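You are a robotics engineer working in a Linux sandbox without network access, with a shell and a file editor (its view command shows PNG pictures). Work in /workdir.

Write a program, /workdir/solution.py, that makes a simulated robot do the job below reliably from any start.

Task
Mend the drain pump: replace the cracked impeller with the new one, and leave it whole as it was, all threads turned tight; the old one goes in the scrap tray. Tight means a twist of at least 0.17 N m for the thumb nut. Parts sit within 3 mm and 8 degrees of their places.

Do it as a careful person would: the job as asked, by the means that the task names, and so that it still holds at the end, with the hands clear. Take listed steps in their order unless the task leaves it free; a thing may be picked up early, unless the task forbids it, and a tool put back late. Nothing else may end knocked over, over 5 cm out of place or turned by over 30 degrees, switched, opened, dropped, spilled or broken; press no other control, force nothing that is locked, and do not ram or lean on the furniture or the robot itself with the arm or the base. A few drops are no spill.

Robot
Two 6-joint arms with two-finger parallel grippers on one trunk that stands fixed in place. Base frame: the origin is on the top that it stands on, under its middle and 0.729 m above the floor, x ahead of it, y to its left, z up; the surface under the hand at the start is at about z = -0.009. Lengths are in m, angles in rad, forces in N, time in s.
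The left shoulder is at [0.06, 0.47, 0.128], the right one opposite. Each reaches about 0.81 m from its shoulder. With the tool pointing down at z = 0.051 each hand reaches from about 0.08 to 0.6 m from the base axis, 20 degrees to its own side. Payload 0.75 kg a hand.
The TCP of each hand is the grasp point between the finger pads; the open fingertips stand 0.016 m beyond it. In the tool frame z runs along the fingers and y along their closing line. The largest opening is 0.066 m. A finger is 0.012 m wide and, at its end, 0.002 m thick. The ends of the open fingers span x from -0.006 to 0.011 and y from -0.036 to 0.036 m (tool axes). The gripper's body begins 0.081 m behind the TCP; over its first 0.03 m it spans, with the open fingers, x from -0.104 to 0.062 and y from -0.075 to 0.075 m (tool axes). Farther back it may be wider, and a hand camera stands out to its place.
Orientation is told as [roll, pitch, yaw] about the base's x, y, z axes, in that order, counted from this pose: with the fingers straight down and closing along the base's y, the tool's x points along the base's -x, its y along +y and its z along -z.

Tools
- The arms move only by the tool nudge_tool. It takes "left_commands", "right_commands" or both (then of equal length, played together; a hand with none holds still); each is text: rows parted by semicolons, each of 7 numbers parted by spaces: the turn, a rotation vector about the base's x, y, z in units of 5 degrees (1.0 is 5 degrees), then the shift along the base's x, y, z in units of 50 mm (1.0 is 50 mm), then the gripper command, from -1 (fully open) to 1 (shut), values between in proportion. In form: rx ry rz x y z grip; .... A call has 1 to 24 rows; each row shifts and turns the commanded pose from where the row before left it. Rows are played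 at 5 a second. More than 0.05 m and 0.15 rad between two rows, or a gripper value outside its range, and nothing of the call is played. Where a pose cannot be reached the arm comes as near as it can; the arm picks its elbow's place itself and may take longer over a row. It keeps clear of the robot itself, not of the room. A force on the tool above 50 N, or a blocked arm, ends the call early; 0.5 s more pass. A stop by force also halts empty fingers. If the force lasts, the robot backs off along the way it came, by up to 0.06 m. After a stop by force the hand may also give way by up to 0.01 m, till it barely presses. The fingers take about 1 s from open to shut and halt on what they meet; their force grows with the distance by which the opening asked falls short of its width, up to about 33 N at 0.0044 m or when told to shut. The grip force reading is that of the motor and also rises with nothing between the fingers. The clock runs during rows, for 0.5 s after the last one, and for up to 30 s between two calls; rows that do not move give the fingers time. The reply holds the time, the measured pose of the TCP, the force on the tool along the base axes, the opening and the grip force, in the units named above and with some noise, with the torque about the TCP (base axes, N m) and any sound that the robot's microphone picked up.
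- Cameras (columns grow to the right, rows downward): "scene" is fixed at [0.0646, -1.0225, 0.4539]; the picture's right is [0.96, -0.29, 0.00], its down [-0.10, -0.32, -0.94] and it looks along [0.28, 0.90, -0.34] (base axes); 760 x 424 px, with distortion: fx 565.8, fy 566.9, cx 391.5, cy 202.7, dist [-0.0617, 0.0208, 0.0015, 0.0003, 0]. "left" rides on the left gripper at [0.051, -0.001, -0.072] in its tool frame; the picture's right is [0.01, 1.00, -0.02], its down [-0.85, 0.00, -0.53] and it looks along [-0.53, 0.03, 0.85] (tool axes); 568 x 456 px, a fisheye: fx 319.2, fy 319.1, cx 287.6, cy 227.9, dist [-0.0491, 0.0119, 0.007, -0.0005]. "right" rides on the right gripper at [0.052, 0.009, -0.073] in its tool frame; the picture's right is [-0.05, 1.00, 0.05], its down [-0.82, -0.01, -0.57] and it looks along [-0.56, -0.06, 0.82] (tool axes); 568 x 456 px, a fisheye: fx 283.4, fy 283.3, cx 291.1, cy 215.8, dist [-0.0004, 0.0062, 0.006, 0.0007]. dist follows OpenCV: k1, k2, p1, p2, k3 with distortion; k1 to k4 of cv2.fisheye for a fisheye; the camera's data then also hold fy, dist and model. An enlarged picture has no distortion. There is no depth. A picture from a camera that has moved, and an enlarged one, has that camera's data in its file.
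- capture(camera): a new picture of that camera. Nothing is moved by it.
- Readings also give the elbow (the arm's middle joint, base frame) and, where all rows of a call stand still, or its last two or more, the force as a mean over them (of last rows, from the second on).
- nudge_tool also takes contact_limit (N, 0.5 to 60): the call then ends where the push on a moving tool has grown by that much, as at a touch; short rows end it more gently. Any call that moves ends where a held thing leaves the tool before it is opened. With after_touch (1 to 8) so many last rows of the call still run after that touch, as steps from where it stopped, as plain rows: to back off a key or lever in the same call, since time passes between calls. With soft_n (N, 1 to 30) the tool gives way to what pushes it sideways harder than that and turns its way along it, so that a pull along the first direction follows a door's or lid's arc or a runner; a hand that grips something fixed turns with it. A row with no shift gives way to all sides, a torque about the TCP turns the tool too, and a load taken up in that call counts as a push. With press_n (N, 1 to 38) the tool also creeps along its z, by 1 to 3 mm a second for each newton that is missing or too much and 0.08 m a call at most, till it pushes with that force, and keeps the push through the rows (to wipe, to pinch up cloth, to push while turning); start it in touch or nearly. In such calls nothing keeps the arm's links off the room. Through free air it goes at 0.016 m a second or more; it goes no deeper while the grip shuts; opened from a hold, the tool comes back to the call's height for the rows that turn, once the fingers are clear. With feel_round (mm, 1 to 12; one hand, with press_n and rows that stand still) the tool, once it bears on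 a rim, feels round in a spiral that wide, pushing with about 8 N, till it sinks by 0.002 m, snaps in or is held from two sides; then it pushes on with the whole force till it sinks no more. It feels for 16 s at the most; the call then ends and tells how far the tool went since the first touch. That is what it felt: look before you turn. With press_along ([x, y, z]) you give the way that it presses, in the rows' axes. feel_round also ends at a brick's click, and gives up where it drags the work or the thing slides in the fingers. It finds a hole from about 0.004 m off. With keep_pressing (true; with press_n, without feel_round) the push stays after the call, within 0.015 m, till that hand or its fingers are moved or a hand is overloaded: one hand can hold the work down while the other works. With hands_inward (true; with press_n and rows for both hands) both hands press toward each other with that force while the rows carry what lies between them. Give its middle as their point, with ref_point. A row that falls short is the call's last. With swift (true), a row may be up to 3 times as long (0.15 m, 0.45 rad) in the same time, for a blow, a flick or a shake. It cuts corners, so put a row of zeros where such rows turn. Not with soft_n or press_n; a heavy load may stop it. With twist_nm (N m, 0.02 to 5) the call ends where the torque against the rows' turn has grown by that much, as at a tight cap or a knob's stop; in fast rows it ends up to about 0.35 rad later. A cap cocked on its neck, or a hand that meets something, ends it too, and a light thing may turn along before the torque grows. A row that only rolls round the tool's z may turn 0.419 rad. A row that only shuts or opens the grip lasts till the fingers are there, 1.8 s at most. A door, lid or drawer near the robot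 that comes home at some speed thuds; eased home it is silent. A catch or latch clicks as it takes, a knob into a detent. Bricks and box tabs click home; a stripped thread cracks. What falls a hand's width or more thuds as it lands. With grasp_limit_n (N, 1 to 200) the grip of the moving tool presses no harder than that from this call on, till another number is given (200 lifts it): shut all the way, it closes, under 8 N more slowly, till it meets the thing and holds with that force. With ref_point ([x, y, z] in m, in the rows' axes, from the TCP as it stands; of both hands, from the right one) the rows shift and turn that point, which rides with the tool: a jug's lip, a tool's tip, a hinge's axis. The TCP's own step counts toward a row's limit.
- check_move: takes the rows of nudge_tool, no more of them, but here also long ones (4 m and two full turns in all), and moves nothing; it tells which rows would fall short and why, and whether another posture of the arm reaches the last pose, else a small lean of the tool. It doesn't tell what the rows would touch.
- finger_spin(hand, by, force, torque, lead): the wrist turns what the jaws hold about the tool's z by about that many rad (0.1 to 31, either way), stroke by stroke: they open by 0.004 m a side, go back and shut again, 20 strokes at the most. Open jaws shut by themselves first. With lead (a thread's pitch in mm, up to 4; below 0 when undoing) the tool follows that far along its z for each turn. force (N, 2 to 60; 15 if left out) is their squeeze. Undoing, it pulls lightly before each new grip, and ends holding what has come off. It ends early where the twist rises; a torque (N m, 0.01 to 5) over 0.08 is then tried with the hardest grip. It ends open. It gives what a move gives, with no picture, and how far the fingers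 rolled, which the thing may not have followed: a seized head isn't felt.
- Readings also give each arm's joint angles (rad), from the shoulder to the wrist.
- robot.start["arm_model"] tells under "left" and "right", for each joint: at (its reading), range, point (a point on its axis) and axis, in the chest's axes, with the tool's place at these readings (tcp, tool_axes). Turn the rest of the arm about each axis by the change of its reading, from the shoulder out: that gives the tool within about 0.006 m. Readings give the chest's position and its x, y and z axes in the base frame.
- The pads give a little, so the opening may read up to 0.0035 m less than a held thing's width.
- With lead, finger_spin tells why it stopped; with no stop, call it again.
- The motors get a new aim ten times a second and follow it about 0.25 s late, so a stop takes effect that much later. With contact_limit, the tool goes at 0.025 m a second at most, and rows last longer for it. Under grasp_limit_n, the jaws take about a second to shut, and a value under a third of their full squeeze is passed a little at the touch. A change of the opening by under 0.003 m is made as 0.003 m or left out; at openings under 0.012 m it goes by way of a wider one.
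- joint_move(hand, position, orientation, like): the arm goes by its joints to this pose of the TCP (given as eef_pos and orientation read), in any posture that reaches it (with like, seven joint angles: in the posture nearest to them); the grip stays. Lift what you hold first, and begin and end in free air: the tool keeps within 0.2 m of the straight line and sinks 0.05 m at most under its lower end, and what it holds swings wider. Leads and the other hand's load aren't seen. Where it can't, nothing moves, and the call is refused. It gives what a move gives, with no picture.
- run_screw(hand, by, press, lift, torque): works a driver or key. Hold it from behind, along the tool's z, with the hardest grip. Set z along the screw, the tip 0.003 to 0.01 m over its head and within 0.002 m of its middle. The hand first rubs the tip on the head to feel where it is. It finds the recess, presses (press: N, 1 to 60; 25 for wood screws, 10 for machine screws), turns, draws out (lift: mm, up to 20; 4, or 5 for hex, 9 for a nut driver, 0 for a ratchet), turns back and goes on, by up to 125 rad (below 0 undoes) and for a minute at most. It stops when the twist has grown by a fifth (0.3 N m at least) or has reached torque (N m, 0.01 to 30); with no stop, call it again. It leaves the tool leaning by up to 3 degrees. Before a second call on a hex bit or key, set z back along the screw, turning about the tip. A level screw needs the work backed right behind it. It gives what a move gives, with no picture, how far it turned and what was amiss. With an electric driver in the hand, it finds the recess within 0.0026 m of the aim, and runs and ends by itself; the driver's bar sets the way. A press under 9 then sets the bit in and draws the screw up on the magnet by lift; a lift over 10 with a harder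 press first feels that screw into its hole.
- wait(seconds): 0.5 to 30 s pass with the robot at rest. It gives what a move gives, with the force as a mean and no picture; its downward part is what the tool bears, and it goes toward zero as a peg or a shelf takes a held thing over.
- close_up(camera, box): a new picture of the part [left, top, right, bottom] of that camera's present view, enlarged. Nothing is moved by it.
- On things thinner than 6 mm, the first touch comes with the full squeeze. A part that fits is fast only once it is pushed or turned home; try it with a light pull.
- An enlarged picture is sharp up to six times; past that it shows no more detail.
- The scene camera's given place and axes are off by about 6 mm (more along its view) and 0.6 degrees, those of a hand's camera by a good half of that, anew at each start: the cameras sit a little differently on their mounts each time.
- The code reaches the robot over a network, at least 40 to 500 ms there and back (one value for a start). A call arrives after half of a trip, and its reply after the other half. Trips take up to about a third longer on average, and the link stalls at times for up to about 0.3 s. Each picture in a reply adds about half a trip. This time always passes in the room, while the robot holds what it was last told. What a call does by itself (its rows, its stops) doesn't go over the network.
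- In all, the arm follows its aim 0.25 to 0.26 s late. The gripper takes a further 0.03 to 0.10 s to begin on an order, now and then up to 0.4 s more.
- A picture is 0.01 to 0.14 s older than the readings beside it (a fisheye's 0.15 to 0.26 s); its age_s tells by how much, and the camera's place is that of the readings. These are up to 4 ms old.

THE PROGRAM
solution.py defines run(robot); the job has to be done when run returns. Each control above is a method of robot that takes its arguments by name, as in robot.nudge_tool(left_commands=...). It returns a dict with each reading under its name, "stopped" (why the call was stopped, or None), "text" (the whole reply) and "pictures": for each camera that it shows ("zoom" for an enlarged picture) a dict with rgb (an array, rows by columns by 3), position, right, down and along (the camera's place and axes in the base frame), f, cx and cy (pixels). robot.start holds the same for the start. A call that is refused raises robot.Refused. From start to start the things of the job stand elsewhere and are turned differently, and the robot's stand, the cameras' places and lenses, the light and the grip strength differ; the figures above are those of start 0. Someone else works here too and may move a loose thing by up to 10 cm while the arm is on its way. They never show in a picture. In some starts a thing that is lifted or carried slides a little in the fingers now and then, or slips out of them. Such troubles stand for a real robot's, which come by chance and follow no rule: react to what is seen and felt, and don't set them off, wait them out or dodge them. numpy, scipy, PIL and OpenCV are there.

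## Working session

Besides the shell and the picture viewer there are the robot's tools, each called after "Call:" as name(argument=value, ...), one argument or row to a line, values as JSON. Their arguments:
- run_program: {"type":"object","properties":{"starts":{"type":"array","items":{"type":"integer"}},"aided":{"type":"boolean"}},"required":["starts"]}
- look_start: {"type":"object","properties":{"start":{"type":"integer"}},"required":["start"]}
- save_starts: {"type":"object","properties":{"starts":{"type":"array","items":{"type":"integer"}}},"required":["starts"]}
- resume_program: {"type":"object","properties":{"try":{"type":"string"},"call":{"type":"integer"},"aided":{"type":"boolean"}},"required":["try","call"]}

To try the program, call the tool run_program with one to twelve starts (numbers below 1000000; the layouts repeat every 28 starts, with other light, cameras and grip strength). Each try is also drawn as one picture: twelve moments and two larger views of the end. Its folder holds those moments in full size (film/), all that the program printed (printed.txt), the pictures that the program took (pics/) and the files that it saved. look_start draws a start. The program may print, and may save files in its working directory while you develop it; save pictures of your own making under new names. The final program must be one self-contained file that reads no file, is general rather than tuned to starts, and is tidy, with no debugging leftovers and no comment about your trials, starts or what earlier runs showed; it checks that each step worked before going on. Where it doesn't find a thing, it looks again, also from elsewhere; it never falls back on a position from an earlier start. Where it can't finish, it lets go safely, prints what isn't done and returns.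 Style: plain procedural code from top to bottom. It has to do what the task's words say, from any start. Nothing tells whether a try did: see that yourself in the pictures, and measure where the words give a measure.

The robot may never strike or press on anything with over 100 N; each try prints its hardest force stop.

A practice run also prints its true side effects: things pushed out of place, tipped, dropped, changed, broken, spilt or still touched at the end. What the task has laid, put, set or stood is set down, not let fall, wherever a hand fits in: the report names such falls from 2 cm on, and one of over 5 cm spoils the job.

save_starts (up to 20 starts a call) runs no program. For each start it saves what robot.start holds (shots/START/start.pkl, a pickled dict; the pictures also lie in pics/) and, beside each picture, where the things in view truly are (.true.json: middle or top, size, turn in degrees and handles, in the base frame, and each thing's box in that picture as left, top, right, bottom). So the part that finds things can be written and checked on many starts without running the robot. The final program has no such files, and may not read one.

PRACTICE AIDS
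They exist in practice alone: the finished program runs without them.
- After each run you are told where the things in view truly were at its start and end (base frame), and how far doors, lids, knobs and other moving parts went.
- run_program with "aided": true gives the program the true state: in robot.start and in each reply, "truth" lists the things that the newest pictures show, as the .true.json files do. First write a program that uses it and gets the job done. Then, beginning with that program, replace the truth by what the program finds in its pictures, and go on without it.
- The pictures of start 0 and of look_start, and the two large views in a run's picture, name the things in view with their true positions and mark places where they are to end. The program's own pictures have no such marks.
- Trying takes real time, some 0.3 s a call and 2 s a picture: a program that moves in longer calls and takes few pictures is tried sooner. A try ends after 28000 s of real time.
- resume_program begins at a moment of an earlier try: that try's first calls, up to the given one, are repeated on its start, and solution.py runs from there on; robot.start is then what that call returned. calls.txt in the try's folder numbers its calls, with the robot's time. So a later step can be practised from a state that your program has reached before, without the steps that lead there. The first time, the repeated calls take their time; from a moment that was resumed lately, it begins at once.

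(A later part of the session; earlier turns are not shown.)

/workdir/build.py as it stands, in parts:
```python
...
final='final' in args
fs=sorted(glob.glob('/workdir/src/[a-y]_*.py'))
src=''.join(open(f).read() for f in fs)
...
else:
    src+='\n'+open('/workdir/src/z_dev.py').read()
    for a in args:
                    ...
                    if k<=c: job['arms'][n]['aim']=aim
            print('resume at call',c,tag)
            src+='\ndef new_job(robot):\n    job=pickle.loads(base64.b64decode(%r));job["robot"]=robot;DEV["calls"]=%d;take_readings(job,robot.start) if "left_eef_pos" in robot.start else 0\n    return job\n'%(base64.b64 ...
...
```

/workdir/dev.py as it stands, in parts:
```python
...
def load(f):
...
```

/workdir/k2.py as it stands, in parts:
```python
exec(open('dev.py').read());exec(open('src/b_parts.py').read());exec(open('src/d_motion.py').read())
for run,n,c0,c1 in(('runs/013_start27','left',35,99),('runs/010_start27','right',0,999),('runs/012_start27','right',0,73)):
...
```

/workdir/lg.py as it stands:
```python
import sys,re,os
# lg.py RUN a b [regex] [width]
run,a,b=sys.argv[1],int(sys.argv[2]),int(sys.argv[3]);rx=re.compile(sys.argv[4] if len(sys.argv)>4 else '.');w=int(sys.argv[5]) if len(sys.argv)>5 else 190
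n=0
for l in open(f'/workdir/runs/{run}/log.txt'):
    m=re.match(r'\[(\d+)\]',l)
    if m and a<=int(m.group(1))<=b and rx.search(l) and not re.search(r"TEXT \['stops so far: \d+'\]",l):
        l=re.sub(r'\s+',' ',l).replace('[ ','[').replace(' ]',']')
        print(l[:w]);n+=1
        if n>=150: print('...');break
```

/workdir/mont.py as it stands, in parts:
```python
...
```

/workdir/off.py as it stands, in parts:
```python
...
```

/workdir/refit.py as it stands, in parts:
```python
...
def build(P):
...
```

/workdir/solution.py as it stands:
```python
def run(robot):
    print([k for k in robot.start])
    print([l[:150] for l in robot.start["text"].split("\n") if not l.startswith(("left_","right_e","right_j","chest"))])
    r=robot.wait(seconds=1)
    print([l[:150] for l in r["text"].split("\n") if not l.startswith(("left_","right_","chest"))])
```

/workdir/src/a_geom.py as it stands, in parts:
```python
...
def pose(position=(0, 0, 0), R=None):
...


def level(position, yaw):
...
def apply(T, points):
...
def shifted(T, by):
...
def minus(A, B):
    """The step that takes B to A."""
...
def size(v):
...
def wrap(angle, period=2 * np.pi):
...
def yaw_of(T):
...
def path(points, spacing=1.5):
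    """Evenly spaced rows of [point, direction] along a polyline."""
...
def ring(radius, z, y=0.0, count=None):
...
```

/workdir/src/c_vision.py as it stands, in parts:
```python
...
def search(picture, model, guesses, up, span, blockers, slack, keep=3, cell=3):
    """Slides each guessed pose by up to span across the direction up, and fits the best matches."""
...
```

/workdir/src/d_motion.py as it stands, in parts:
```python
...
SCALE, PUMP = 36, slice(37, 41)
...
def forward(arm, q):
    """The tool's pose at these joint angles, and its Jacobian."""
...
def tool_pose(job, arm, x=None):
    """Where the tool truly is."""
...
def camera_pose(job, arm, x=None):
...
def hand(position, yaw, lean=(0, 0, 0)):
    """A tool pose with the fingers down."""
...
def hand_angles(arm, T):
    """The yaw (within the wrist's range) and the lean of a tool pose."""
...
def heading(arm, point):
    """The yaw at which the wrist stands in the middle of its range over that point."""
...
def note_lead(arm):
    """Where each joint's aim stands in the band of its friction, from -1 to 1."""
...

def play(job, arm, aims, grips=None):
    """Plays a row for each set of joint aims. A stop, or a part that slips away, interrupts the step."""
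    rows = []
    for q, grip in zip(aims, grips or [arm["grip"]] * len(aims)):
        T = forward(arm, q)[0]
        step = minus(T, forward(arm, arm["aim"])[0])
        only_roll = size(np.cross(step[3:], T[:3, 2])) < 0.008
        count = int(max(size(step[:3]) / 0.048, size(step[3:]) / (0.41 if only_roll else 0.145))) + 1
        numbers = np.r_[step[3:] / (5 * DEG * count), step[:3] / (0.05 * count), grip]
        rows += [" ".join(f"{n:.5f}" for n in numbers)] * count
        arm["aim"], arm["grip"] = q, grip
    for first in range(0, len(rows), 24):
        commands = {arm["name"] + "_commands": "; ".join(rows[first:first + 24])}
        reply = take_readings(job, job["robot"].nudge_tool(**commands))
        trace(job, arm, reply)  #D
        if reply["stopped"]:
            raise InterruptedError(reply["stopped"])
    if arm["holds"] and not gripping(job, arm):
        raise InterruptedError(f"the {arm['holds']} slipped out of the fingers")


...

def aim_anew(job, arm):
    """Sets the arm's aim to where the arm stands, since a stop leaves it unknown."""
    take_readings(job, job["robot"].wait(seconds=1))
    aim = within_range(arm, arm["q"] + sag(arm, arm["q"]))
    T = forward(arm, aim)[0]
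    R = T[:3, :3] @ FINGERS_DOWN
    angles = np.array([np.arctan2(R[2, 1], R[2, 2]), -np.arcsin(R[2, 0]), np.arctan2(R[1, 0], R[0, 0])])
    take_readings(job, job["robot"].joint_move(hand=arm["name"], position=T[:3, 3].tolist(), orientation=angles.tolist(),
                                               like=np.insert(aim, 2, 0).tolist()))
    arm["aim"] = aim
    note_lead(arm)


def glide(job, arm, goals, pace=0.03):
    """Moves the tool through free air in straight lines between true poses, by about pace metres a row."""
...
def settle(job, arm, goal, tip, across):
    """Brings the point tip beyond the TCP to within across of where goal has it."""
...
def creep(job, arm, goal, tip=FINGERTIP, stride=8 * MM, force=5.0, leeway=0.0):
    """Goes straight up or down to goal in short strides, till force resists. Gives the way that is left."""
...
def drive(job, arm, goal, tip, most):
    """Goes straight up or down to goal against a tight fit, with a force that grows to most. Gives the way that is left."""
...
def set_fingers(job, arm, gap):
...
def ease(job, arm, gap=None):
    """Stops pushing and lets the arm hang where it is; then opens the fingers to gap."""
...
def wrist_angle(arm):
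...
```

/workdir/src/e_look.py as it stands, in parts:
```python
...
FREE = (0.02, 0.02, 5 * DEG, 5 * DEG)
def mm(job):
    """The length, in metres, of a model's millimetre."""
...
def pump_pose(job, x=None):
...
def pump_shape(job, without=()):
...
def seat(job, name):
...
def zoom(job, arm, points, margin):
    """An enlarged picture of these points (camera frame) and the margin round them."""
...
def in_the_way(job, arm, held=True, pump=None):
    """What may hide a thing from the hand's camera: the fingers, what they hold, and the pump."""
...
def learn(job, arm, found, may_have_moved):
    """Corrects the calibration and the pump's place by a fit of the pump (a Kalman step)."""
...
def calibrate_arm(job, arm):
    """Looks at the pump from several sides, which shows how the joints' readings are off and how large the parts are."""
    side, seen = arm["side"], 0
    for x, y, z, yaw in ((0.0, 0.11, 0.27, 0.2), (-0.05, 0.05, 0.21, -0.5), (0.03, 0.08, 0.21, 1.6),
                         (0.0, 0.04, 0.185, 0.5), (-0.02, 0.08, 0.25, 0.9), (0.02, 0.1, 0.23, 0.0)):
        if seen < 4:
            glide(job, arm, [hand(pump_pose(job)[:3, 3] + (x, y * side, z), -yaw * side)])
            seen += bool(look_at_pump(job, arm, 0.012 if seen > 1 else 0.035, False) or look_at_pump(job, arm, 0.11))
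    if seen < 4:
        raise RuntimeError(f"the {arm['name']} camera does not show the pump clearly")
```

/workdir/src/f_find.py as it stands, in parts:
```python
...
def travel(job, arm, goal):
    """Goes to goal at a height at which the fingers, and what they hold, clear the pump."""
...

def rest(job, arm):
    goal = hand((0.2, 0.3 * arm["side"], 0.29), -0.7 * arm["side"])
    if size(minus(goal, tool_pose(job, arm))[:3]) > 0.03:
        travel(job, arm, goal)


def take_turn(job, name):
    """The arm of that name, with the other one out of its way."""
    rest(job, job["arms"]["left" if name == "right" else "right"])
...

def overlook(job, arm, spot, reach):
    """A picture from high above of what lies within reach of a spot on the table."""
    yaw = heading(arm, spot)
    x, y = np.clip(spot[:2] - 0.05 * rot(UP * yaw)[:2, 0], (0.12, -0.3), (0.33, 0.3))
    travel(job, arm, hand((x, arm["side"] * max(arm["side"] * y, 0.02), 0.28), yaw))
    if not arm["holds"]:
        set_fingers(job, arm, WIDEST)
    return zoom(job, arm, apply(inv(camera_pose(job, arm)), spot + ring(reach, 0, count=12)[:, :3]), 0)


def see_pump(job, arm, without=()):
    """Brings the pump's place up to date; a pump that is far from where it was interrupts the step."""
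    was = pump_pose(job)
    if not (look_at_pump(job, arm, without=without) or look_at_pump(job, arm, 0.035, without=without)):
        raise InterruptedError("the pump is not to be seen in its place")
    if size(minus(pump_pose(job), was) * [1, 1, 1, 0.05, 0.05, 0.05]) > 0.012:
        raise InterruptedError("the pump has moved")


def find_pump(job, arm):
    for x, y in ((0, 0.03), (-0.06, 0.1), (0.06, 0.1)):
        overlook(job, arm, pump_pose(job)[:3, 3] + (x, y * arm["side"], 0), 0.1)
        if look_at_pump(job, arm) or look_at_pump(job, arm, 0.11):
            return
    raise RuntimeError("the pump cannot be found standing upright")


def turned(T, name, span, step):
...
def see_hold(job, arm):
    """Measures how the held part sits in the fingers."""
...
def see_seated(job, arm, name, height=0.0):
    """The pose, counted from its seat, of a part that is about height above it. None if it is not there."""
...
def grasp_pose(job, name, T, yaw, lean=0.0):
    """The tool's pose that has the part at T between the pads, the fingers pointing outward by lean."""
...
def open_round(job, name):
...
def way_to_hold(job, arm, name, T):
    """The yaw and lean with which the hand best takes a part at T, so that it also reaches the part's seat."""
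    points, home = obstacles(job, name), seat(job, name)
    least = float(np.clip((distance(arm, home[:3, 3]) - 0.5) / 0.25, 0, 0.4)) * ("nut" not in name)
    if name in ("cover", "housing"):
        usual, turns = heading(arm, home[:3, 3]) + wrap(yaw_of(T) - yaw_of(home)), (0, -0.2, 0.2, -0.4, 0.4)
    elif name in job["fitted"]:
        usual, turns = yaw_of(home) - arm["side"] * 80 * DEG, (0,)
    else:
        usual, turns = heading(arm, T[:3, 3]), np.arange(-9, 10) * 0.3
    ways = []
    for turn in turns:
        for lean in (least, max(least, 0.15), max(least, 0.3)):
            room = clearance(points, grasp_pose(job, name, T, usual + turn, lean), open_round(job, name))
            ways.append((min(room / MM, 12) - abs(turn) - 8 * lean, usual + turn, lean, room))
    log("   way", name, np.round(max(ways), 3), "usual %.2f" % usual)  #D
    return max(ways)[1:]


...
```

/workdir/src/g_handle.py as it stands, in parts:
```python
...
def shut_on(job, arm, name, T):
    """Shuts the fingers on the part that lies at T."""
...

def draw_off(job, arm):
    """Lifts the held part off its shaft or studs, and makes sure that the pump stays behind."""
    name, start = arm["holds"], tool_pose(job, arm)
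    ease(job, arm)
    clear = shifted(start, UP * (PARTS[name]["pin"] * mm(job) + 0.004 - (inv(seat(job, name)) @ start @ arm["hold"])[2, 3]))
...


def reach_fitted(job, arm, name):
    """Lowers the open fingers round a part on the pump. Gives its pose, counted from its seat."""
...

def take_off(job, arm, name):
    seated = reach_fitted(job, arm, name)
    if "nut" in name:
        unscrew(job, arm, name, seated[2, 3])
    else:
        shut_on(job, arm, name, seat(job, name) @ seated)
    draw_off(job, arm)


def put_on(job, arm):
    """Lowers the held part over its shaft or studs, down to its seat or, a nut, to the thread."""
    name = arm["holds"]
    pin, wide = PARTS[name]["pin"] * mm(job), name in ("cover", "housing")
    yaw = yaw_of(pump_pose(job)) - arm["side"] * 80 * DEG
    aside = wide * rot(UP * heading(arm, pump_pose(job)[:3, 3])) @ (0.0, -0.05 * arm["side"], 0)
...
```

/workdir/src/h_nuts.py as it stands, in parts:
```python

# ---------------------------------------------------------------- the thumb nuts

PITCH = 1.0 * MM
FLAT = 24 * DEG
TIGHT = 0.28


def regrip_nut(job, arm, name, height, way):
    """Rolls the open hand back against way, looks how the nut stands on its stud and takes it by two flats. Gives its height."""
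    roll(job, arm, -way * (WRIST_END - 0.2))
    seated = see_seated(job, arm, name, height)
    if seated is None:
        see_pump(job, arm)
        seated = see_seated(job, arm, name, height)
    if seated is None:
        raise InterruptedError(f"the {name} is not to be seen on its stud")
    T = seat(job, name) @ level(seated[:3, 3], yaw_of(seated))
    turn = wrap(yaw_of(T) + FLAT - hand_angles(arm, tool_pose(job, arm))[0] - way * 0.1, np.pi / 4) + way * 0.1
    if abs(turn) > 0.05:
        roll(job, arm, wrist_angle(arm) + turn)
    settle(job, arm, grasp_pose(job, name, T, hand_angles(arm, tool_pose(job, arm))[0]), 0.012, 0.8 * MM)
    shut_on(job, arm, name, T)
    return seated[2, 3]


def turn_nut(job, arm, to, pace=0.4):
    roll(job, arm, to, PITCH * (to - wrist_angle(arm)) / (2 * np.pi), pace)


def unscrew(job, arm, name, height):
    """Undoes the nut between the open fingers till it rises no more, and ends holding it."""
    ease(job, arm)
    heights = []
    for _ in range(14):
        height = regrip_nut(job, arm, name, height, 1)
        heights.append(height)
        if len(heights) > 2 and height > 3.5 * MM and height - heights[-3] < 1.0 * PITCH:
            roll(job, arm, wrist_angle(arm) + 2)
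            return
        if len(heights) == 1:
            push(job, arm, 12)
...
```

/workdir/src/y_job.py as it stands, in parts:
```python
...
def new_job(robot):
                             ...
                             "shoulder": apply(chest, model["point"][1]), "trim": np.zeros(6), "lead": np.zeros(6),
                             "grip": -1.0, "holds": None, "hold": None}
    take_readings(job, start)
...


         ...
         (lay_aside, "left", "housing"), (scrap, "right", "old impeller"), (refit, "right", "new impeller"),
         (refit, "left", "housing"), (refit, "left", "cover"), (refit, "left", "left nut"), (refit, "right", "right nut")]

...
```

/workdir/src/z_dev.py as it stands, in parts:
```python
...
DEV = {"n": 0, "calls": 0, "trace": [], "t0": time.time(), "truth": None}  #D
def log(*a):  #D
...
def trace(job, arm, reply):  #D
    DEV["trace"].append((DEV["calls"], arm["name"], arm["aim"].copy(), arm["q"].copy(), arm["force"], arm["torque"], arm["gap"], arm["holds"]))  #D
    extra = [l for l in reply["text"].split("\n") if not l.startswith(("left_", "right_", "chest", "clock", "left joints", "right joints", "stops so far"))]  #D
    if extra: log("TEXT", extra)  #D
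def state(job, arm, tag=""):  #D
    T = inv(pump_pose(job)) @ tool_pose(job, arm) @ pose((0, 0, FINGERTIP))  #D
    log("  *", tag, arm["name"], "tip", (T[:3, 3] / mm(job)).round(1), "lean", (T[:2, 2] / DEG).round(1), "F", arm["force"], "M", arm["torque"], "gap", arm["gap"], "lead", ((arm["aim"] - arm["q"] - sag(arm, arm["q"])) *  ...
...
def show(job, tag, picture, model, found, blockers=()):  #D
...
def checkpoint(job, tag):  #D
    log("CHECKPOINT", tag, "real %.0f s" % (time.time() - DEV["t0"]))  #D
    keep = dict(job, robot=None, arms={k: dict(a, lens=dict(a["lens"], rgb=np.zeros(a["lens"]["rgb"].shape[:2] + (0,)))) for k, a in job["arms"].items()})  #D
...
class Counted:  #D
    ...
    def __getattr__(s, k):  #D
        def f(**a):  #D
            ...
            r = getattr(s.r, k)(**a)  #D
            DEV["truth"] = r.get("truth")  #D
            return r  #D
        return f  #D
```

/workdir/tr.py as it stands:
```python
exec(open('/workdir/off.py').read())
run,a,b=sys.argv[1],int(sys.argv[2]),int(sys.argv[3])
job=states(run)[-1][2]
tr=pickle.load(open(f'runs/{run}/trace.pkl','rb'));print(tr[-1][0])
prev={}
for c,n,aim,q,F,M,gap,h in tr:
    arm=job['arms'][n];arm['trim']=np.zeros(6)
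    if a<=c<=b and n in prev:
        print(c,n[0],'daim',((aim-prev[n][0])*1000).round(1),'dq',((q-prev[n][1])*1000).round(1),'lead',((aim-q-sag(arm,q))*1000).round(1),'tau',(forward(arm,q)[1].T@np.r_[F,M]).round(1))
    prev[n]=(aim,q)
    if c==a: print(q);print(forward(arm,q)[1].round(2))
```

```bash
cd /workdir && cp -r src bak/src_028 && python3 - <<'E'
import re
def sub(f,a,b):
    s=open('src/'+f).read();assert s.count(a)==1,(f,a,s.count(a));open('src/'+f,'w').write(s.replace(a,b))
def func(f,name,new):
    s=open('src/'+f).read();m=re.search(r'^def %s\(.*?(?=^\S|\Z)'%name,s.replace('def %s('%name,'def %s('%name),re.S|re.M) 
open('ed.py','w').write('''import re
def sub(f,a,b):
    s=open('/workdir/src/'+f).read();assert s.count(a)==1,(f,a,s.count(a));open('/workdir/src/'+f,'w').write(s.replace(a,b))
def func(f,name,new):
    L=open('/workdir/src/'+f).read().split('\\n')
    i=[k for k,l in enumerate(L) if l.startswith('def %s('%name)];assert len(i)==1,(f,name);i=i[0];j=i+1
    while j<len(L) and (not L[j] or L[j][0]==' '): j+=1
    if new:
        while not L[j-1]: j-=1
    L[i:j]=new.strip('\\n').split('\\n') if new else []
    open('/workdir/src/'+f,'w').write('\\n'.join(L))
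''')
E
python3 - <<'E'
import sys;sys.path.insert(0,'/workdir')
from ed import *
sub('z_dev.py','''    extra = [l for l in reply["text"].split("\\n") if not l.startswith(("left_", "right_", "chest", "clock", "left joints", "right joints", "stops so far"))]  #D
    if extra: log("TEXT", extra)  #D
''','')
sub('z_dev.py','''            DEV["truth"] = r.get("truth")  #D
''','''            DEV["truth"] = r.get("truth"); DEV["clock"] = r.get("clock", DEV.get("clock"))  #D
            extra = [l for l in r["text"].split("\\n") if not l.startswith(("left_", "right_", "chest", "clock", "left joints", "right joints", "stops so far"))]  #D
            if extra and k not in ("close_up", "capture"): log("TEXT", k, extra)  #D
''')
sub('z_dev.py','''"real %.0f s" % (time.time() - DEV["t0"]))''','''"real %.0f s" % (time.time() - DEV["t0"]), "clock", DEV.get("clock"), "pump", job["x"][PUMP])''')
sub('d_motion.py','def play(job, arm, aims, grips=None):','def play(job, arm, aims, grips=None, **limits):')
sub('d_motion.py','nudge_tool(**commands))','nudge_tool(**commands, **limits))')
func('d_motion.py','roll','''
def roll(job, arm, to, rise=0.0, **limits):
    """Rolls the wrist to the angle to (anticlockwise from above), round the axis of a nut between the pads.
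    Gives the twist that resists, beyond the wrist's own friction."""
    first, turn = arm["aim"], to - wrist_angle(arm)
    start, J = forward(arm, first)
    count = int(abs(turn) / 0.4) + 1
    aims = []
    for share in np.arange(1, count + 1) / count:
        orbit = apply(start @ level((NUT_AXIS, 0, 0), -turn * share), (-NUT_AXIS, 0, 0)) - start[:3, 3]
        wrist = np.linalg.solve(J[:2, 3:5], orbit[:2])
        aims.append(first + np.r_[0, rise * share / J[2, 1], 0, wrist, arm["side"] * turn * share])
    play(job, arm, aims + aims[-1:], **limits)
    note_lead(arm)
    state(job, arm, "roll %.2f" % (arm["side"] * arm["q"][5]))  #D
    twist = -np.sign(turn) * arm["torque"][2] - arm["rub"]
    if not arm["holds"] and abs(turn) > 0.15:
        arm["rub"] += 0.2 * np.clip(twist, -0.08, 0.08)
    return twist
''')
func('e_look.py','look_at_pump','''
def fit_pump(job, arm, span, turn=42 * DEG, without=()):
    """The fit of the pump within span and turn of where it was, or None."""
    model, blockers = pump_shape(job, without), in_the_way(job, arm)
    view, was = inv(camera_pose(job, arm)), pump_pose(job)
    picture = zoom(job, arm, apply(view @ was, model["edges"][:, :3]), span)
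    tiles = np.arange(-(span // 0.05), span // 0.05 + 1) * 0.06
    turns = np.arange(-1, 2) * 2.5 * DEG if span < 0.015 else np.arange(-turn, turn + DEG, 6 * DEG)
    guesses = [view @ shifted(was, (x, y, 0)) @ level((0, 0, 0), angle) for x in tiles for y in tiles for angle in turns]
    fits = search(picture, model, guesses, view[:3, 2], min(span, 0.04), blockers, FREE, 2 if span < 0.015 else 6)
    if fits and span >= 0.015:
        fits = [fit(picture, model, fits[0]["pose"], blockers, tie(UP, *FREE))]
    if fits: show(job, "pump", picture, model, fits[0], blockers)  #D
    return fits[0] if fits and fits[0]["score"] > 0.55 and fits[0]["count"] > 50 else None


def look_at_pump(job, arm, span=0.008, may_have_moved=True, **options):
    """Looks for the pump within span of where it was, and learns from the sight. Whether it is there."""
    found = fit_pump(job, arm, span, **options)
    return bool(found) and found["count"] > 100 * may_have_moved and learn(job, arm, found, may_have_moved)
''')
sub('e_look.py','seen += bool(look_at_pump(job, arm, 0.012 if seen > 1 else 0.035, False) or look_at_pump(job, arm, 0.11))','seen += look_at_pump(job, arm, 0.012 if seen > 1 else 0.035, False) or look_at_pump(job, arm, 0.11)')
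func('f_find.py','rest','''
def rest(job, arm):
    now, goal = tool_pose(job, arm), hand((0.2, 0.3 * arm["side"], 0.29), -0.7 * arm["side"])
    if size(hand_angles(arm, now)[1]) > 0.7:
        glide(job, arm, [now @ pose(-UP * 0.08), goal], pace=0.02)
    elif size(minus(goal, now)[:3]) > 0.03:
        travel(job, arm, goal)
''')
func('f_find.py','overlook','''
def overlook(job, arm, spot, reach):
    """A picture from high above, past anything in the fingers, of what lies within reach of a spot on the table."""
    yaw, ahead = (-arm["side"] * np.pi / 2, -0.04) if arm["holds"] else (heading(arm, spot), 0.05)
    x, y = np.clip(spot[:2] - ahead * rot(UP * yaw)[:2, 0], (0.12, -0.33), (0.33, 0.33))
    travel(job, arm, hand((x, arm["side"] * max(arm["side"] * y, 0.02), 0.28), yaw))
    if not arm["holds"]:
        set_fingers(job, arm, WIDEST)
    return zoom(job, arm, apply(inv(camera_pose(job, arm)), spot + ring(reach, 0, count=12)[:, :3]), 0)
''')
func('f_find.py','see_pump','''
def see_pump(job, arm):
    """Brings the pump's place up to date; a pump that is far from where it was interrupts the step."""
    was = pump_pose(job)
    if not (look_at_pump(job, arm) or look_at_pump(job, arm, 0.035)):
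        raise InterruptedError("the pump is not to be seen in its place")
    if size(minus(pump_pose(job), was) * [1, 1, 1, 0.05, 0.05, 0.05]) > 0.015:
        raise InterruptedError("the pump has moved")
''')
func('f_find.py','find_pump','''
def find_pump(job, arm):
    for x, y, turn in ((0, 0.03, 42), (-0.06, 0.1, 180), (0.06, 0.1, 180)):
        overlook(job, arm, pump_pose(job)[:3, 3] + (x, y * arm["side"], 0), 0.1)
        if look_at_pump(job, arm) or look_at_pump(job, arm, 0.11, turn=turn * DEG):
            return
    raise RuntimeError("the pump cannot be found standing upright")
''')
sub('f_find.py','''0, 0.4)) * ("nut" not in name)''','''0.35 * (name == "old impeller"), 0.4)) * ("nut" not in name)''')
func('g_handle.py','draw_off','''
def hold_down(job, arm):
    """Bears on the motor's flange with the shut fingertips, the hand leaning away from the other one."""
    pump, spot = pump_pose(job), np.array([19, 36, 68]) * mm(job)
    slant = pose(R=rot(UP * (1 + yaw_of(pump) / 2)) @ rot((0, 48 * DEG, 0)) @ FINGERS_DOWN) @ pose(-UP * FINGERTIP)
    set_fingers(job, arm, 0)
    for back, height in ((0.05, 0.02), (0, 0.018)):
        glide(job, arm, [shifted(slant, apply(pump, spot) + UP * height) @ pose(-UP * back)], pace=0.01 + back / 2)
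        found = fit_pump(job, arm, 0.02, turn=6 * DEG)
        if not found:
            raise InterruptedError("the motor is not to be seen from the side")
        log("   side view", (minus(camera_pose(job, arm) @ found["pose"] @ pose(spot), pump @ pose(spot)) * 1000).round(1))  #D
        pump = camera_pose(job, arm) @ found["pose"]
    left = creep(job, arm, shifted(slant, apply(pump, spot) - UP * 8 * MM), stride=4 * MM, force=4)
    if not 2 * MM < left < 14 * MM:
        raise InterruptedError("the fingers missed the motor's flange")
    push(job, arm, 22)


def draw_off(job, arm):
    """Lifts the held part off its shaft or studs, or lowers it again if the pump comes along. Whether it came off."""
    name, start = arm["holds"], tool_pose(job, arm)
    ease(job, arm)
    clear = shifted(start, UP * (PARTS[name]["pin"] * mm(job) + 0.004 - (inv(seat(job, name)) @ start @ arm["hold"])[2, 3]))
    if "impeller" in name:
        left = drive(job, arm, clear, FINGERTIP, 29)
    else:
        left = creep(job, arm, clear, stride=(3 if "nut" in name else 6) * MM, leeway=0.7 * MM)
    if left > 1 * MM and name in ("cover", "housing"):
        left = drive(job, arm, clear, FINGERTIP, 20)
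    if left < 1 * MM and (arm["force"][2] > -7 or look_at_pump(job, arm, may_have_moved=False, without=[name])):
        job["fitted"].remove(name)
        see_hold(job, arm)
        return True
    log("   STAYS ON", name, left)  #D
    if tool_pose(job, arm)[2, 3] > start[2, 3] + 1 * MM:
        creep(job, arm, start, stride=3 * MM, force=2, leeway=1 * MM)
    return False
''')
func('g_handle.py','take_off','''
def take_off(job, arm, name):
    seated = reach_fitted(job, arm, name)
    if "nut" in name:
        off = unscrew(job, arm, name, seated[2, 3])
    else:
        shut_on(job, arm, name, seat(job, name) @ seated)
        if "impeller" in name:
            hold_down(job, job["arms"]["left"])
        off = draw_off(job, arm)
        take_turn(job, arm["name"])
    if not off:
        raise InterruptedError(f"the {name} does not come off")
''')
open('/workdir/src/h_nuts.py','w').write('''
# ---------------------------------------------------------------- the thumb nuts

PITCH = 1.0 * MM
FLAT = 24 * DEG
# Twists in N m: up to SLACK a nut runs freely; TIGHT leaves a margin over the 0.17 that is asked for.
SLACK, TIGHT = 0.09, 0.26


def regrip_nut(job, arm, name, height, way):
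    """Rolls the open hand back against way, looks how the nut stands on its stud and takes it by two flats. Gives its height."""
    roll(job, arm, -way * (WRIST_END - 0.2))
    seated = see_seated(job, arm, name, height)
    if seated is None:
        see_pump(job, arm)
        seated = see_seated(job, arm, name, height)
    if seated is None:
        raise InterruptedError(f"the {name} is not to be seen on its stud")
    T = seat(job, name) @ level(seated[:3, 3], yaw_of(seated))
    turn = wrap(yaw_of(T) + FLAT - hand_angles(arm, tool_pose(job, arm))[0] - way * 0.1, np.pi / 4) + way * 0.1
    if abs(turn) > 0.05:
        roll(job, arm, wrist_angle(arm) + turn)
    settle(job, arm, grasp_pose(job, name, T, hand_angles(arm, tool_pose(job, arm))[0]), 0.012, 0.8 * MM)
    shut_on(job, arm, name, T)
    return seated[2, 3]


def turn_nut(job, arm, by, **limits):
    return roll(job, arm, wrist_angle(arm) + by, PITCH * by / (2 * np.pi), **limits)


def spin_nut(job, arm, way):
    """Turns the held nut to the end of the wrist's range, if it runs freely. Whether it did."""
    free = turn_nut(job, arm, way * 0.08) < SLACK or turn_nut(job, arm, way * 0.03) < SLACK
    if free:
        turn_nut(job, arm, way * WRIST_END - wrist_angle(arm), twist_nm=0.16)
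    return free


def keep_still(job, arm, newtons):
    """Bears harder on the held nut if the pump has turned along with it. Gives the force with which it bears."""
    facing = yaw_of(pump_pose(job))
    see_pump(job, arm)
    if abs(wrap(yaw_of(pump_pose(job)) - facing)) < 3.5 * DEG:
        return newtons
    if newtons > 20:
        raise RuntimeError(f"the pump turns along with the {arm['holds']}")
    push(job, arm, newtons + 8)
    return newtons + 8


def loosen(job, arm):
    """Turns the held nut back in small steps till it gives, bearing on it to keep the pump still."""
    newtons = 8
    push(job, arm, newtons)
    for _ in range(6):
        if max(turn_nut(job, arm, 0.08), turn_nut(job, arm, 0.08)) < SLACK + 0.02:
            break
        newtons = keep_still(job, arm, newtons)
    ease(job, arm)


def unscrew(job, arm, name, height):
    """Undoes the nut between the open fingers till a light pull lifts it off its stud. Whether it came off."""
    ease(job, arm)
    for stroke in range(14):
        height = regrip_nut(job, arm, name, height, 1)
        if stroke == 0 and height < 2 * PITCH or not spin_nut(job, arm, 1) and height < 2 * PITCH:
            loosen(job, arm)
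            spin_nut(job, arm, 1)
        if height > 3.6 * PITCH and draw_off(job, arm):
            return True
        ease(job, arm, open_round(job, name))
    return False


def tighten(job, arm):
    """Turns the held nut on in small steps, bearing on it to keep the pump still. Whether it came tight in this stroke."""
    newtons, step, twists = 8, 0.03, [0.0]
    see_pump(job, arm)
    push(job, arm, newtons)
    while wrist_angle(arm) - step > -WRIST_END - 0.1:
        twists.append(turn_nut(job, arm, -step))
        if twists[-1] > TIGHT + 0.08 or min(twists[-1], np.mean(twists[-2:])) > TIGHT:
            log("   TIGHT", np.round(twists[-12:], 2), "rub %.3f" % arm["rub"])  #D
            return True
        step = min(2 * step, 0.2 if twists[-1] < SLACK else 0.06)
        if twists[-1] > 0.14 and sum(twist > 0.14 for twist in twists) % 3 == 0:
            newtons = keep_still(job, arm, newtons)
    return False


def screw_down(job, arm, name, height):
    """Runs the nut between the open fingers down its thread and turns it tight."""
    for _ in range(14):
        height = regrip_nut(job, arm, name, height, -1)
        push(job, arm, 3)
        tight = not (height > 1.9 * PITCH and spin_nut(job, arm, -1)) and tighten(job, arm)
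        ease(job, arm, open_round(job, name))
        if tight:
            return
    raise InterruptedError(f"the {name} does not run down its thread")

''')
sub('y_job.py','"grip": -1.0, "holds"','"rub": 0.06, "grip": -1.0, "holds"')
sub('y_job.py','''    aim_anew(job, arm)
    last = tool''','''    for either in job["arms"].values():
        aim_anew(job, either)
    take_turn(job, arm["name"])
    last = tool''')
sub('y_job.py','(refit, "right", "right nut")]','(refit, "right", "right nut"),\n         (refit, "left", "left nut")]')
s=open('/workdir/build.py').read()
s=s.replace("            print('resume at call',c,tag)","            for a_ in job['arms'].values(): a_.setdefault('rub',.06)\n            print('resume at call',c,tag)")
open('/workdir/build.py','w').write(s)
E
cat > x1.py <<'E'
STEPS=STEPS[:5]
_push=push
def push(job,arm,n):
    _push(job,arm,n);r=job['robot'].close_up(camera='scene',box=[250,60,520,330])
E
python3 build.py x1.py resume=028_start0:s4
```

```text
resume at call 291 s4
```

Call:
resume_program(
  try="028_start0",
  call=291,
)

```text
start 0: the program ran to its end; ended at 739 s after 102 calls; force stops 0; side effects: dp motor was pushed out of place; dp worn is still touched; picture: runs/031_start0/film.png
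truly, at the start (base frame, m): new impeller middle [0.29, -0.18, 0.013], turned 11.0 degrees; pump housing middle [0.254, -0.04, 0.086], turned -79.0 degrees; inlet cover middle [0.27, -0.037, 0.119], turned -79.0 degrees; thumb nut middle [0.261, 0.012, 0.119], turned -79.0 degrees; thumb nut middle [0.28, -0.086, 0.119], turned -79.0 degrees; scrap top [0.377, -0.286, 0.006], turned 91.0 degrees; pump motor middle [0.275, -0.036, 0.063], turned -79.0 degrees; leaflet middle [0.566, -0.348, 0.123], turned -84.0 degrees; scrap tray middle [0.377, -0.286, 0.013], turned 91.0 degrees; pump repair board middle [0.267, -0.044, -0.003], turned -82.0 degrees; cream pillowcase middle [0.813, -0.352, 0.154], its own corners [[0.67, -0.188, 0.151], [0.672, -0.195, 0.153], [0.67, -0.194, 0.154], [0.677, -0.189, 0.155]], 28% lying open; orange t-shirt middle [0.385, -0.699, 0.017], its own corners (two of the hem, then the upper outer ends) [[0.404, -0.704, -0.008], [0.362, -0.652, -0.008], [0.335, -0.619, -0.004], [0.461, -0.761, -0.008]], the middle of its top edge [0.368, -0.586, -0.008], 24% lying open; ironing board middle [0.803, -0.257, -0.291], turned -82.0 degrees; empty jar middle [0.572, -0.685, 0.049], turned 53.0 degrees
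truly, at the end (base frame, m): new impeller middle [0.29, -0.179, 0.013], turned 11.0 degrees; pump housing middle [0.174, 0.148, 0.021], turned -80.0 degrees; inlet cover middle [0.269, 0.185, 0.018], turned -80.0 degrees; thumb nut middle [0.341, 0.118, 0.01], turned 133.0 degrees; thumb nut middle [0.392, -0.134, 0.01], turned 158.0 degrees; cracked impeller middle [0.194, -0.301, 0.262], turned -124.0 degrees; scrap top [0.377, -0.286, 0.006], turned 91.0 degrees; pump motor middle [0.196, -0.304, 0.236], turned -123.0 degrees; scrap tray middle [0.377, -0.286, 0.013], turned 91.0 degrees; canning jar middle [0.418, 0.467, 0.047], turned -130.0 degrees; pump repair board middle [0.267, -0.043, -0.003], turned -82.0 degrees; leaflet middle [0.566, -0.348, 0.123], turned -84.0 degrees
truly, parts that move: iron heat dial turns from 0 (shut) to 270 (open) degrees: 0 at the start, 0 to 0 on the way, 0 at the end
old impeller: the old impeller does not come off
old impeller: the pump is not to be seen in its place
old impeller: the pump is not to be seen in its place
old impeller: the motor is not to be seen from the side
Not done: too many interruptions
```

```bash
cd /workdir && python3 lg.py 031_start0 300 345 . 165; ls runs/031_start0/pics | grep png | tr '\n' ' '; python3 - <<'E'
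import json,glob,subprocess
fs=[f[:-4]+'png' for f in sorted(glob.glob('/workdir/runs/031_start0/pics/*zoom.json')) if abs(json.load(open(f))['position'][1])>.8]
subprocess.run(['python3','mont.py','v/a.jpg','3','0.7']+fs[:1]+sorted(glob.glob('runs/031_start0/d*pump.jpg'))[1:6])
E
```

```text
[300] creep [0.3 -0.2 -4.9 3.1 -1.5 -13.8] behind 2.1 F [-0.1 1.3 2.1] 
[301] creep [0.4 -0.1 -1.3 2.9 -1.6 -12.2] behind 1.3 F [0. 0.7 1.4] 
[302] creep [-0. -0.1 -0.2 3.1 -1.6 -14.3] behind 1.6 F [0.8 1. 0.7] 
[302] settle [-0. -0.1 -0.2 3.1 -1.6 -14.3] 
[303] * shut right tip [0.6 3.1 86.8] lean [2.9 19.2] F [-0.6 -0.4 1.8] M [0. -0.08 -0.06] gap 0.0139 lead [-6. 9. 16. 3. -11. -8.] 
[305] glide left miss [0.6 1.8 -1.] lead [-0.8 1. -1. 1. -1. 1.] [-3. 15. -15. 11. 8. -2.] trim [1. 4. 9. -1. -12. -2.] 
[306] saw d0306_003_pump score 0.63 1048 
[306] side view [0.9 0.2 1. -4.8 -7.5 4.1] 
[307] glide left miss [0.6 1.8 -0.2] lead [1. 1. -1. 1. -1. -1.] [4. 15. -14. 11. 5. -11.] trim [1. 5. 7. 2. -9. -4.] 
[308] saw d0308_004_pump score 0.61 870 
[308] side view [-0.1 0.4 -0.5 4. 2.4 -4.1] 
[309] creep [0.6 0.8 -21.4 0.5 -4.4 0.2] behind 0.0 F [-1.6 3.3 0.6] 
[310] creep [1. 1. -17.8 0.7 -4.2 6.8] behind 0.4 F [-2.5 1.8 1.5] 
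[311] creep [0.4 0.9 -15.8 4.2 -0.1 12.3] behind 2.5 F [-0.9 1.5 1.8] 
[312] creep [-1.7 1. -12.9 7.1 1. 11.8] behind 3.5 F [0. -0.4 1.5] 
[313] creep [-1.8 1.1 -10.5 13. 1.7 2.4] behind 5.2 F [0.9 -0.5 3.3] 
[314] creep [-1.7 2. -10.8 21.6 -1.4 -5.4] behind 9.4 F [1.8 -2.3 6.4] 
[315] * push 22 left tip [19.4 35.5 71.2] lean [-26.6 -34.3] F [2.1 -1.8 24.6] M [-0.27 0.21 0.] gap 0.0 lead [-0. 51. 35. -44. -14. -6.] 
[318] drive [0.2 -0. 22.7 0.7 -0. 4.] newtons 2.0 F [1. 1.7 -10.7] M [0.16 -0.07 0.05] 
[319] drive [0.3 0.3 22.2 2.8 -1.8 4.5] newtons 5.0 F [0.1 3.4 -15.5] M [0.2 -0.07 0.03] 
[320] drive [0.3 0.5 22.2 6.4 0.2 7.2] newtons 8.0 F [1. 2.1 -15.3] M [0.11 0. 0.05] 
[321] drive [0.6 0.6 21.5 6.6 0.2 4.3] newtons 11.0 F [-0.5 1.3 -17.4] M [0.06 -0.05 -0.04] 
[322] drive [0.6 0.6 21.2 6.6 -1.7 5.7] newtons 14.0 F [-0.8 0.4 -17.5] M [0. -0.03 -0.02] 
[323] drive [0.4 0.3 20.6 6.8 -3.5 4.2] newtons 17.0 F [-0.7 -1.5 -17.] M [-0.06 0. -0.04] 
[324] drive [-0. -0.6 18.3 3.7 -1.7 6.] newtons 20.0 F [1.4 0.9 -16.9] M [-0.19 0.21 0.02] 
[325] drive [-0. -0.6 18.3 3.7 -1.7 6.] newtons 20.0 F [0.8 1.4 -18.6] M [-0.12 0.11 0.] 
[326] drive [0. -0.4 16.8 4.8 -1.6 4.2] newtons 23.0 F [-0.7 -0.2 -20.4] M [-0.02 0.06 -0.02] 
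[327] drive [0. -0.4 16.4 6.7 -1.6 4.3] newtons 26.0 F [-0.2 -1.5 -21.2] M [-0.02 0.07 -0.03] 
[328] drive [-0.1 -0.4 16.4 6.8 -2.5 4.] newtons 29.0 F [0.6 -0.1 -20.7] M [-0.09 0.01 0.] 
[328] STAYS ON old impeller 0.016363130142321797 
[329] creep [-0.3 -0.5 -6.5 5. -5.4 5.1] behind 3.2 F [-1.7 -4.2 -18.2] 
[330] creep [-0.3 -0.6 -6.6 5. -5.4 5.1] behind 6.3 F [-0.6 -3.1 -16.] 
[331] creep [-0.4 -0.7 -6.7 4.3 -5.3 1.1] behind 9.4 F [-1.9 -4. -12.8] 
[332] creep [-0.3 -1.4 -6.8 0.2 -4.5 1.2] behind 12.5 F [-2.3 -5.5 -8.6] 
[333] creep [-1. -2. -7.4 -4.8 -1.9 2.] behind 16.1 F [-1.2 -4.9 -7.2] 
[335] glide left miss [-0.7 -2.2 1.4] lead [1. -1. -1. -1. 1. -1.] [-0. -15. 1. -6. -4. -2.] trim [1. 6. 6. 5. -7. -6.] 
[335] TROUBLE old impeller the old impeller does not come off 
[335] CHECKPOINT r4.1 real 712 s clock 635.9 pump [0.2707 -0.0337 0.0031 0.1912] 
[341] glide right miss [0.3 -0.2 -2.7] lead [-0.2 -1. -1. -1. 1. 1.] [-0. -12. -13. -2. 7. 4.] trim [-3. 2. 3. 2. -6. -2.] 
[342] glide right miss [2. -1.4 -0.8] lead [1. 0.8 -1. -1. 1. 1.] [10. 9. -13. -2. 3. 15.] trim [-3. 2. 3. 2. -4. -3.] 
[345] saw d0345_005_pump score 0.59 1184 
[345] learn right True chi 0.8 pump [0.2717 -0.0268 0.0031 0.1975] scale 0.9576 [22. 3. -5. -39. -29. 26.] 
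337_zoom.png 341_zoom.png 342_zoom.png 353_zoom.png 355_zoom.png 363_zoom.png 392_zoom.png 393_zoom.png 394_zoom.png 398_zoom.png 399_zoom.png 408_zoom.png 409_zoom.png 410_zoom.png 413_zoom.png 414_zoom.png 424_zoom.png 425_zoom.png 426_zoom.png 429_zoom.png 430_zoom.png 431_zoom.png 440_zoom.png 
```

View /workdir/v/a.jpg

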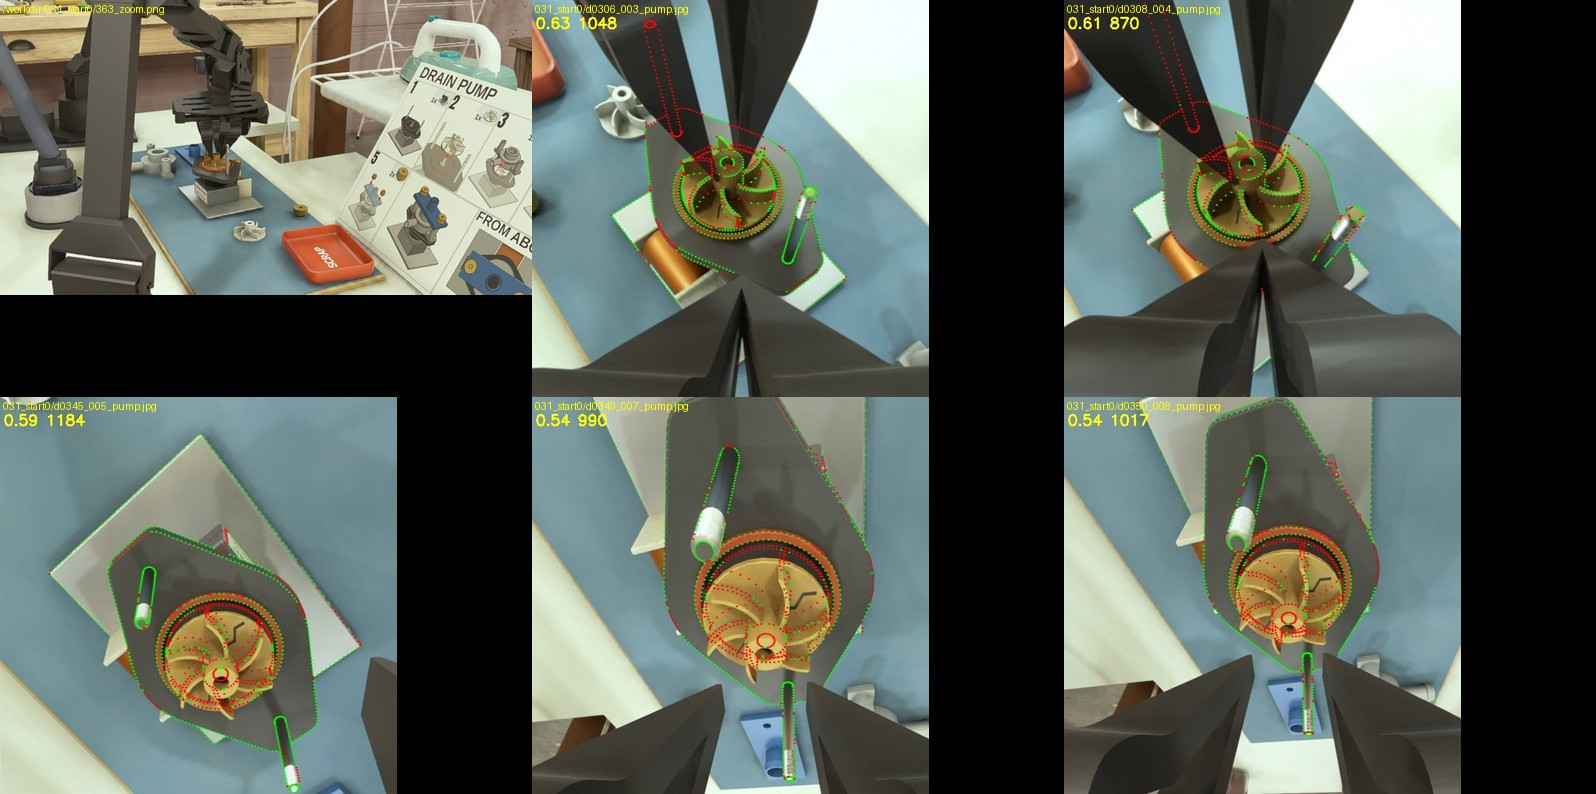

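```bash
cd /workdir && python3 tr.py 031_start0 317 333 | sed 's/  */ /g'
```

```text
389
317 r daim [ 5.7 -13.9 -14.9 -2.5 10.5 10. ] dq [ 0.7 -0.8 1.8 -0.6 -1.7 2.6] lead [-3.5 -2. 2.7 2.8 -4.9 -3.5] tau [ 0.2 1.3 0.6 0. -0.2 -0. ]
[ 1.0209 0.2926 1.6515 0.2693 0.946 -0.6961]
[[-0.43 -0.01 -0.16 -0.12 -0.13 0. ]
 [ 0.21 -0.02 -0.25 0.1 -0.15 0. ]
 [ 0. -0.47 -0.33 0.04 -0.05 0. ]
 [ 0. -0.85 -0.85 0.49 -0.77 -0.05]
 [ 0. 0.52 0.52 0.79 0.59 0.33]
 [ 1. 0. -0. -0.36 0.25 -0.94]]
318 r daim [ -1.3 -12.7 -17.3 -1.1 8.3 8.1] dq [ 0.5 0.1 -0.3 -1.2 0.5 5. ] lead [ -5.2 -14.7 -14.3 2.9 2.9 -0.5] tau [-0. 4.9 2.8 -0.4 -0. -0.1]
319 r daim [ 0.5 -6.2 -4.7 0.1 -2.8 4.2] dq [-0.4 -0.2 -2. -0.3 4.7 1.3] lead [ -4.4 -20.7 -17. 3.2 -4.7 2.4] tau [ 0.7 7.1 4. -0.3 -0. -0.1]
320 r daim [ 1.1 -6.3 -6.3 1. -0.4 0.3] dq [ 2. 0.3 -1.4 -6.3 1.9 7.9] lead [ -5.3 -27.3 -21.9 10.6 -7. -5.2] tau [ 0.1 7.1 4.3 -0.5 0.2 -0.1]
321 r daim [-3.5 -6.2 -4.8 2.4 -2.5 -5.3] dq [ 0.1 -1.2 -0.7 0.4 2.5 -2.6] lead [ -8.9 -32.3 -26. 12.5 -12. -8. ] tau [ 0.4 8.1 5.4 -0.5 0.6 0. ]
322 r daim [-0.1 -6.8 -6.1 2.2 0.8 -2.8] dq [-0.6 0.1 -1.1 1.3 1.9 0.8] lead [ -8.4 -39.2 -31. 13.4 -13.2 -11.6] tau [ 0.4 8.3 5.8 -0.6 0.8 0. ]
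323 r daim [ 1.5 -6.3 -3.9 1. -2. 2. ] dq [-1.1 1.2 -4.3 1.9 4.7 -2.5] lead [ -5.8 -46.7 -30.6 12.4 -19.8 -7.2] tau [-0.1 8.2 6.2 -0.8 1.1 0. ]
324 r daim [ 0.9 -5.5 -0.8 1.4 0.3 -0.5] dq [ 0.4 -1.9 -4.3 -1.1 2.1 3.1] lead [ -5.4 -50.3 -27.1 14.9 -21.6 -10.8] tau [-0.4 8.3 5.4 -0.7 0.7 0.1]
325 r daim [ 0.6 -2.6 -3.4 -2.3 7.4 7.9] dq [0. 0. 0. 0. 0. 0.] lead [ -4.8 -52.8 -30.5 12.5 -14.2 -2.9] tau [-0. 9. 5.9 -0.7 0.7 0. ]
326 r daim [ 0. -5.8 -5.3 1.6 -1.7 0. ] dq [ 0.1 -1.4 -3.4 -1.1 5.9 -0.1] lead [ -4.9 -57.2 -32.4 15.2 -21.8 -2.8] tau [ 0.2 9.8 7. -0.7 1.1 0. ]
327 r daim [-1.5 -7.5 -4.7 2.4 2.9 -4.6] dq [ 0.5 0.4 -2.5 -2. 3.4 2.1] lead [ -6.8 -65. -34.6 19.6 -22.4 -9.5] tau [-0.3 10.2 7.5 -0.9 1.3 0.1]
328 r daim [-1.1 -6.2 -2.3 1.5 -1.7 -0.8] dq [-0.6 0.4 -0.9 1. 1.3 -1. ] lead [ -7.3 -71.7 -36. 20.1 -25.3 -9.3] tau [-0.3 9.9 6.9 -1. 0.9 0. ]
329 r daim [ 1.2 25.8 3.4 -0.3 -1.2 2. ] dq [-1.9 0.4 -0.8 4.2 0.7 -2.3] lead [ -4.2 -46.3 -31.8 15.5 -27.2 -5. ] tau [-0.2 8.9 7.5 -1. 1.8 0. ]
330 r daim [-0. 2.4 6.8 1.9 -8.9 -3.2] dq [ 0.1 0.1 -0.6 -0.1 0.4 0.3] lead [ -4.3 -44. -24.5 17.4 -36.4 -8.4] tau [-0.4 8. 6.5 -0.9 1.6 0. ]
331 r daim [-0. 2.5 6.7 1.9 -8.9 -3.2] dq [-0.8 0.4 -0.8 2. 0.7 -5.6] lead [ -3.5 -41.8 -17. 17.3 -46. -6. ] tau [-0.1 6.7 6. -0.7 1.9 0.1]
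332 r daim [-0. 2.6 6.6 1.9 -8.8 -3.3] dq [ 0.4 -0.7 1.6 2.2 -4.7 -1.3] lead [ -3.9 -38.5 -12. 17.1 -50.2 -8. ] tau [-0.1 4.8 5.1 -0.6 2. 0.1]
333 r daim [-0.3 1.6 8. 2.2 -9.2 -3.8] dq [-0.8 -1.2 1.2 1.3 -5.5 -1.7] lead [ -3.4 -35.7 -5.1 18.1 -53.9 -10.1] tau [-0.5 4.1 4.4 -0.6 1.7 0.1]
```

```bash
cd /workdir && cat > x1.py <<'E'
def run(robot):
    robot=Counted(robot);job=new_job(robot);arm=job['arms']['right'];L=job['arms']['left']
    start=tool_pose(job,arm);ease(job,arm);state(job,arm,'eased')
    for n in (10,16,22,28,34):
        push(job,arm,-n);state(job,L,'   holder')
        play(job,arm,[arm['aim']]*2);state(job,arm,'again')
        ease(job,arm);state(job,arm,'eased')
        if tool_pose(job,arm)[2,3]>start[2,3]+.015: break
E
python3 build.py x1.py resume=031_start0:r4.1:315
```

```text
resume at call 315 r4.1
```

Call:
resume_program(
  try="031_start0",
  call=315,
)

```text
start 0: the program ran to its end; ended at 628 s after 16 calls; force stops 0; side effects: dp motor is still touched; dp worn is still touched; picture: runs/032_start0/film.png
truly, at the start (base frame, m): new impeller middle [0.29, -0.18, 0.013], turned 11.0 degrees; pump housing middle [0.254, -0.04, 0.086], turned -79.0 degrees; inlet cover middle [0.27, -0.037, 0.119], turned -79.0 degrees; thumb nut middle [0.261, 0.012, 0.119], turned -79.0 degrees; thumb nut middle [0.28, -0.086, 0.119], turned -79.0 degrees; scrap top [0.377, -0.286, 0.006], turned 91.0 degrees; pump motor middle [0.275, -0.036, 0.063], turned -79.0 degrees; leaflet middle [0.566, -0.348, 0.123], turned -84.0 degrees; scrap tray middle [0.377, -0.286, 0.013], turned 91.0 degrees; pump repair board middle [0.267, -0.044, -0.003], turned -82.0 degrees; cream pillowcase middle [0.813, -0.352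, 0.154], its own corners [[0.67, -0.188, 0.151], [0.672, -0.195, 0.153], [0.67, -0.194, 0.154], [0.677, -0.189, 0.155]], 28% lying open; orange t-shirt middle [0.385, -0.699, 0.017], its own corners (two of the hem, then the upper outer ends) [[0.404, -0.704, -0.008], [0.362, -0.652, -0.008], [0.335, -0.619, -0.004], [0.461, -0.761, -0.008]], the middle of its top edge [0.368, -0.586, -0.008], 24% lying open; ironing board middle [0.803, -0.257, -0.291], turned -82.0 degrees; empty jar middle [0.572, -0.685, 0.049], turned 53.0 degrees
truly, at the end (base frame, m): new impeller middle [0.29, -0.18, 0.013], turned 11.0 degrees; pump housing middle [0.174, 0.147, 0.021], turned -80.0 degrees; inlet cover middle [0.269, 0.185, 0.018], turned -80.0 degrees; thumb nut middle [0.341, 0.118, 0.01], turned 133.0 degrees; thumb nut middle [0.392, -0.134, 0.01], turned 158.0 degrees; cracked impeller middle [0.272, -0.035, 0.086], turned -78.0 degrees; scrap top [0.377, -0.286, 0.006], turned 91.0 degrees; pump motor middle [0.277, -0.034, 0.063], turned -77.0 degrees; pump repair board middle [0.267, -0.043, -0.003], turned -82.0 degrees; scrap tray middle [0.377, -0.286, 0.013], turned 91.0 degrees; leaflet middle [0.566, -0.348, 0.123], turned -84.0 degrees
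```

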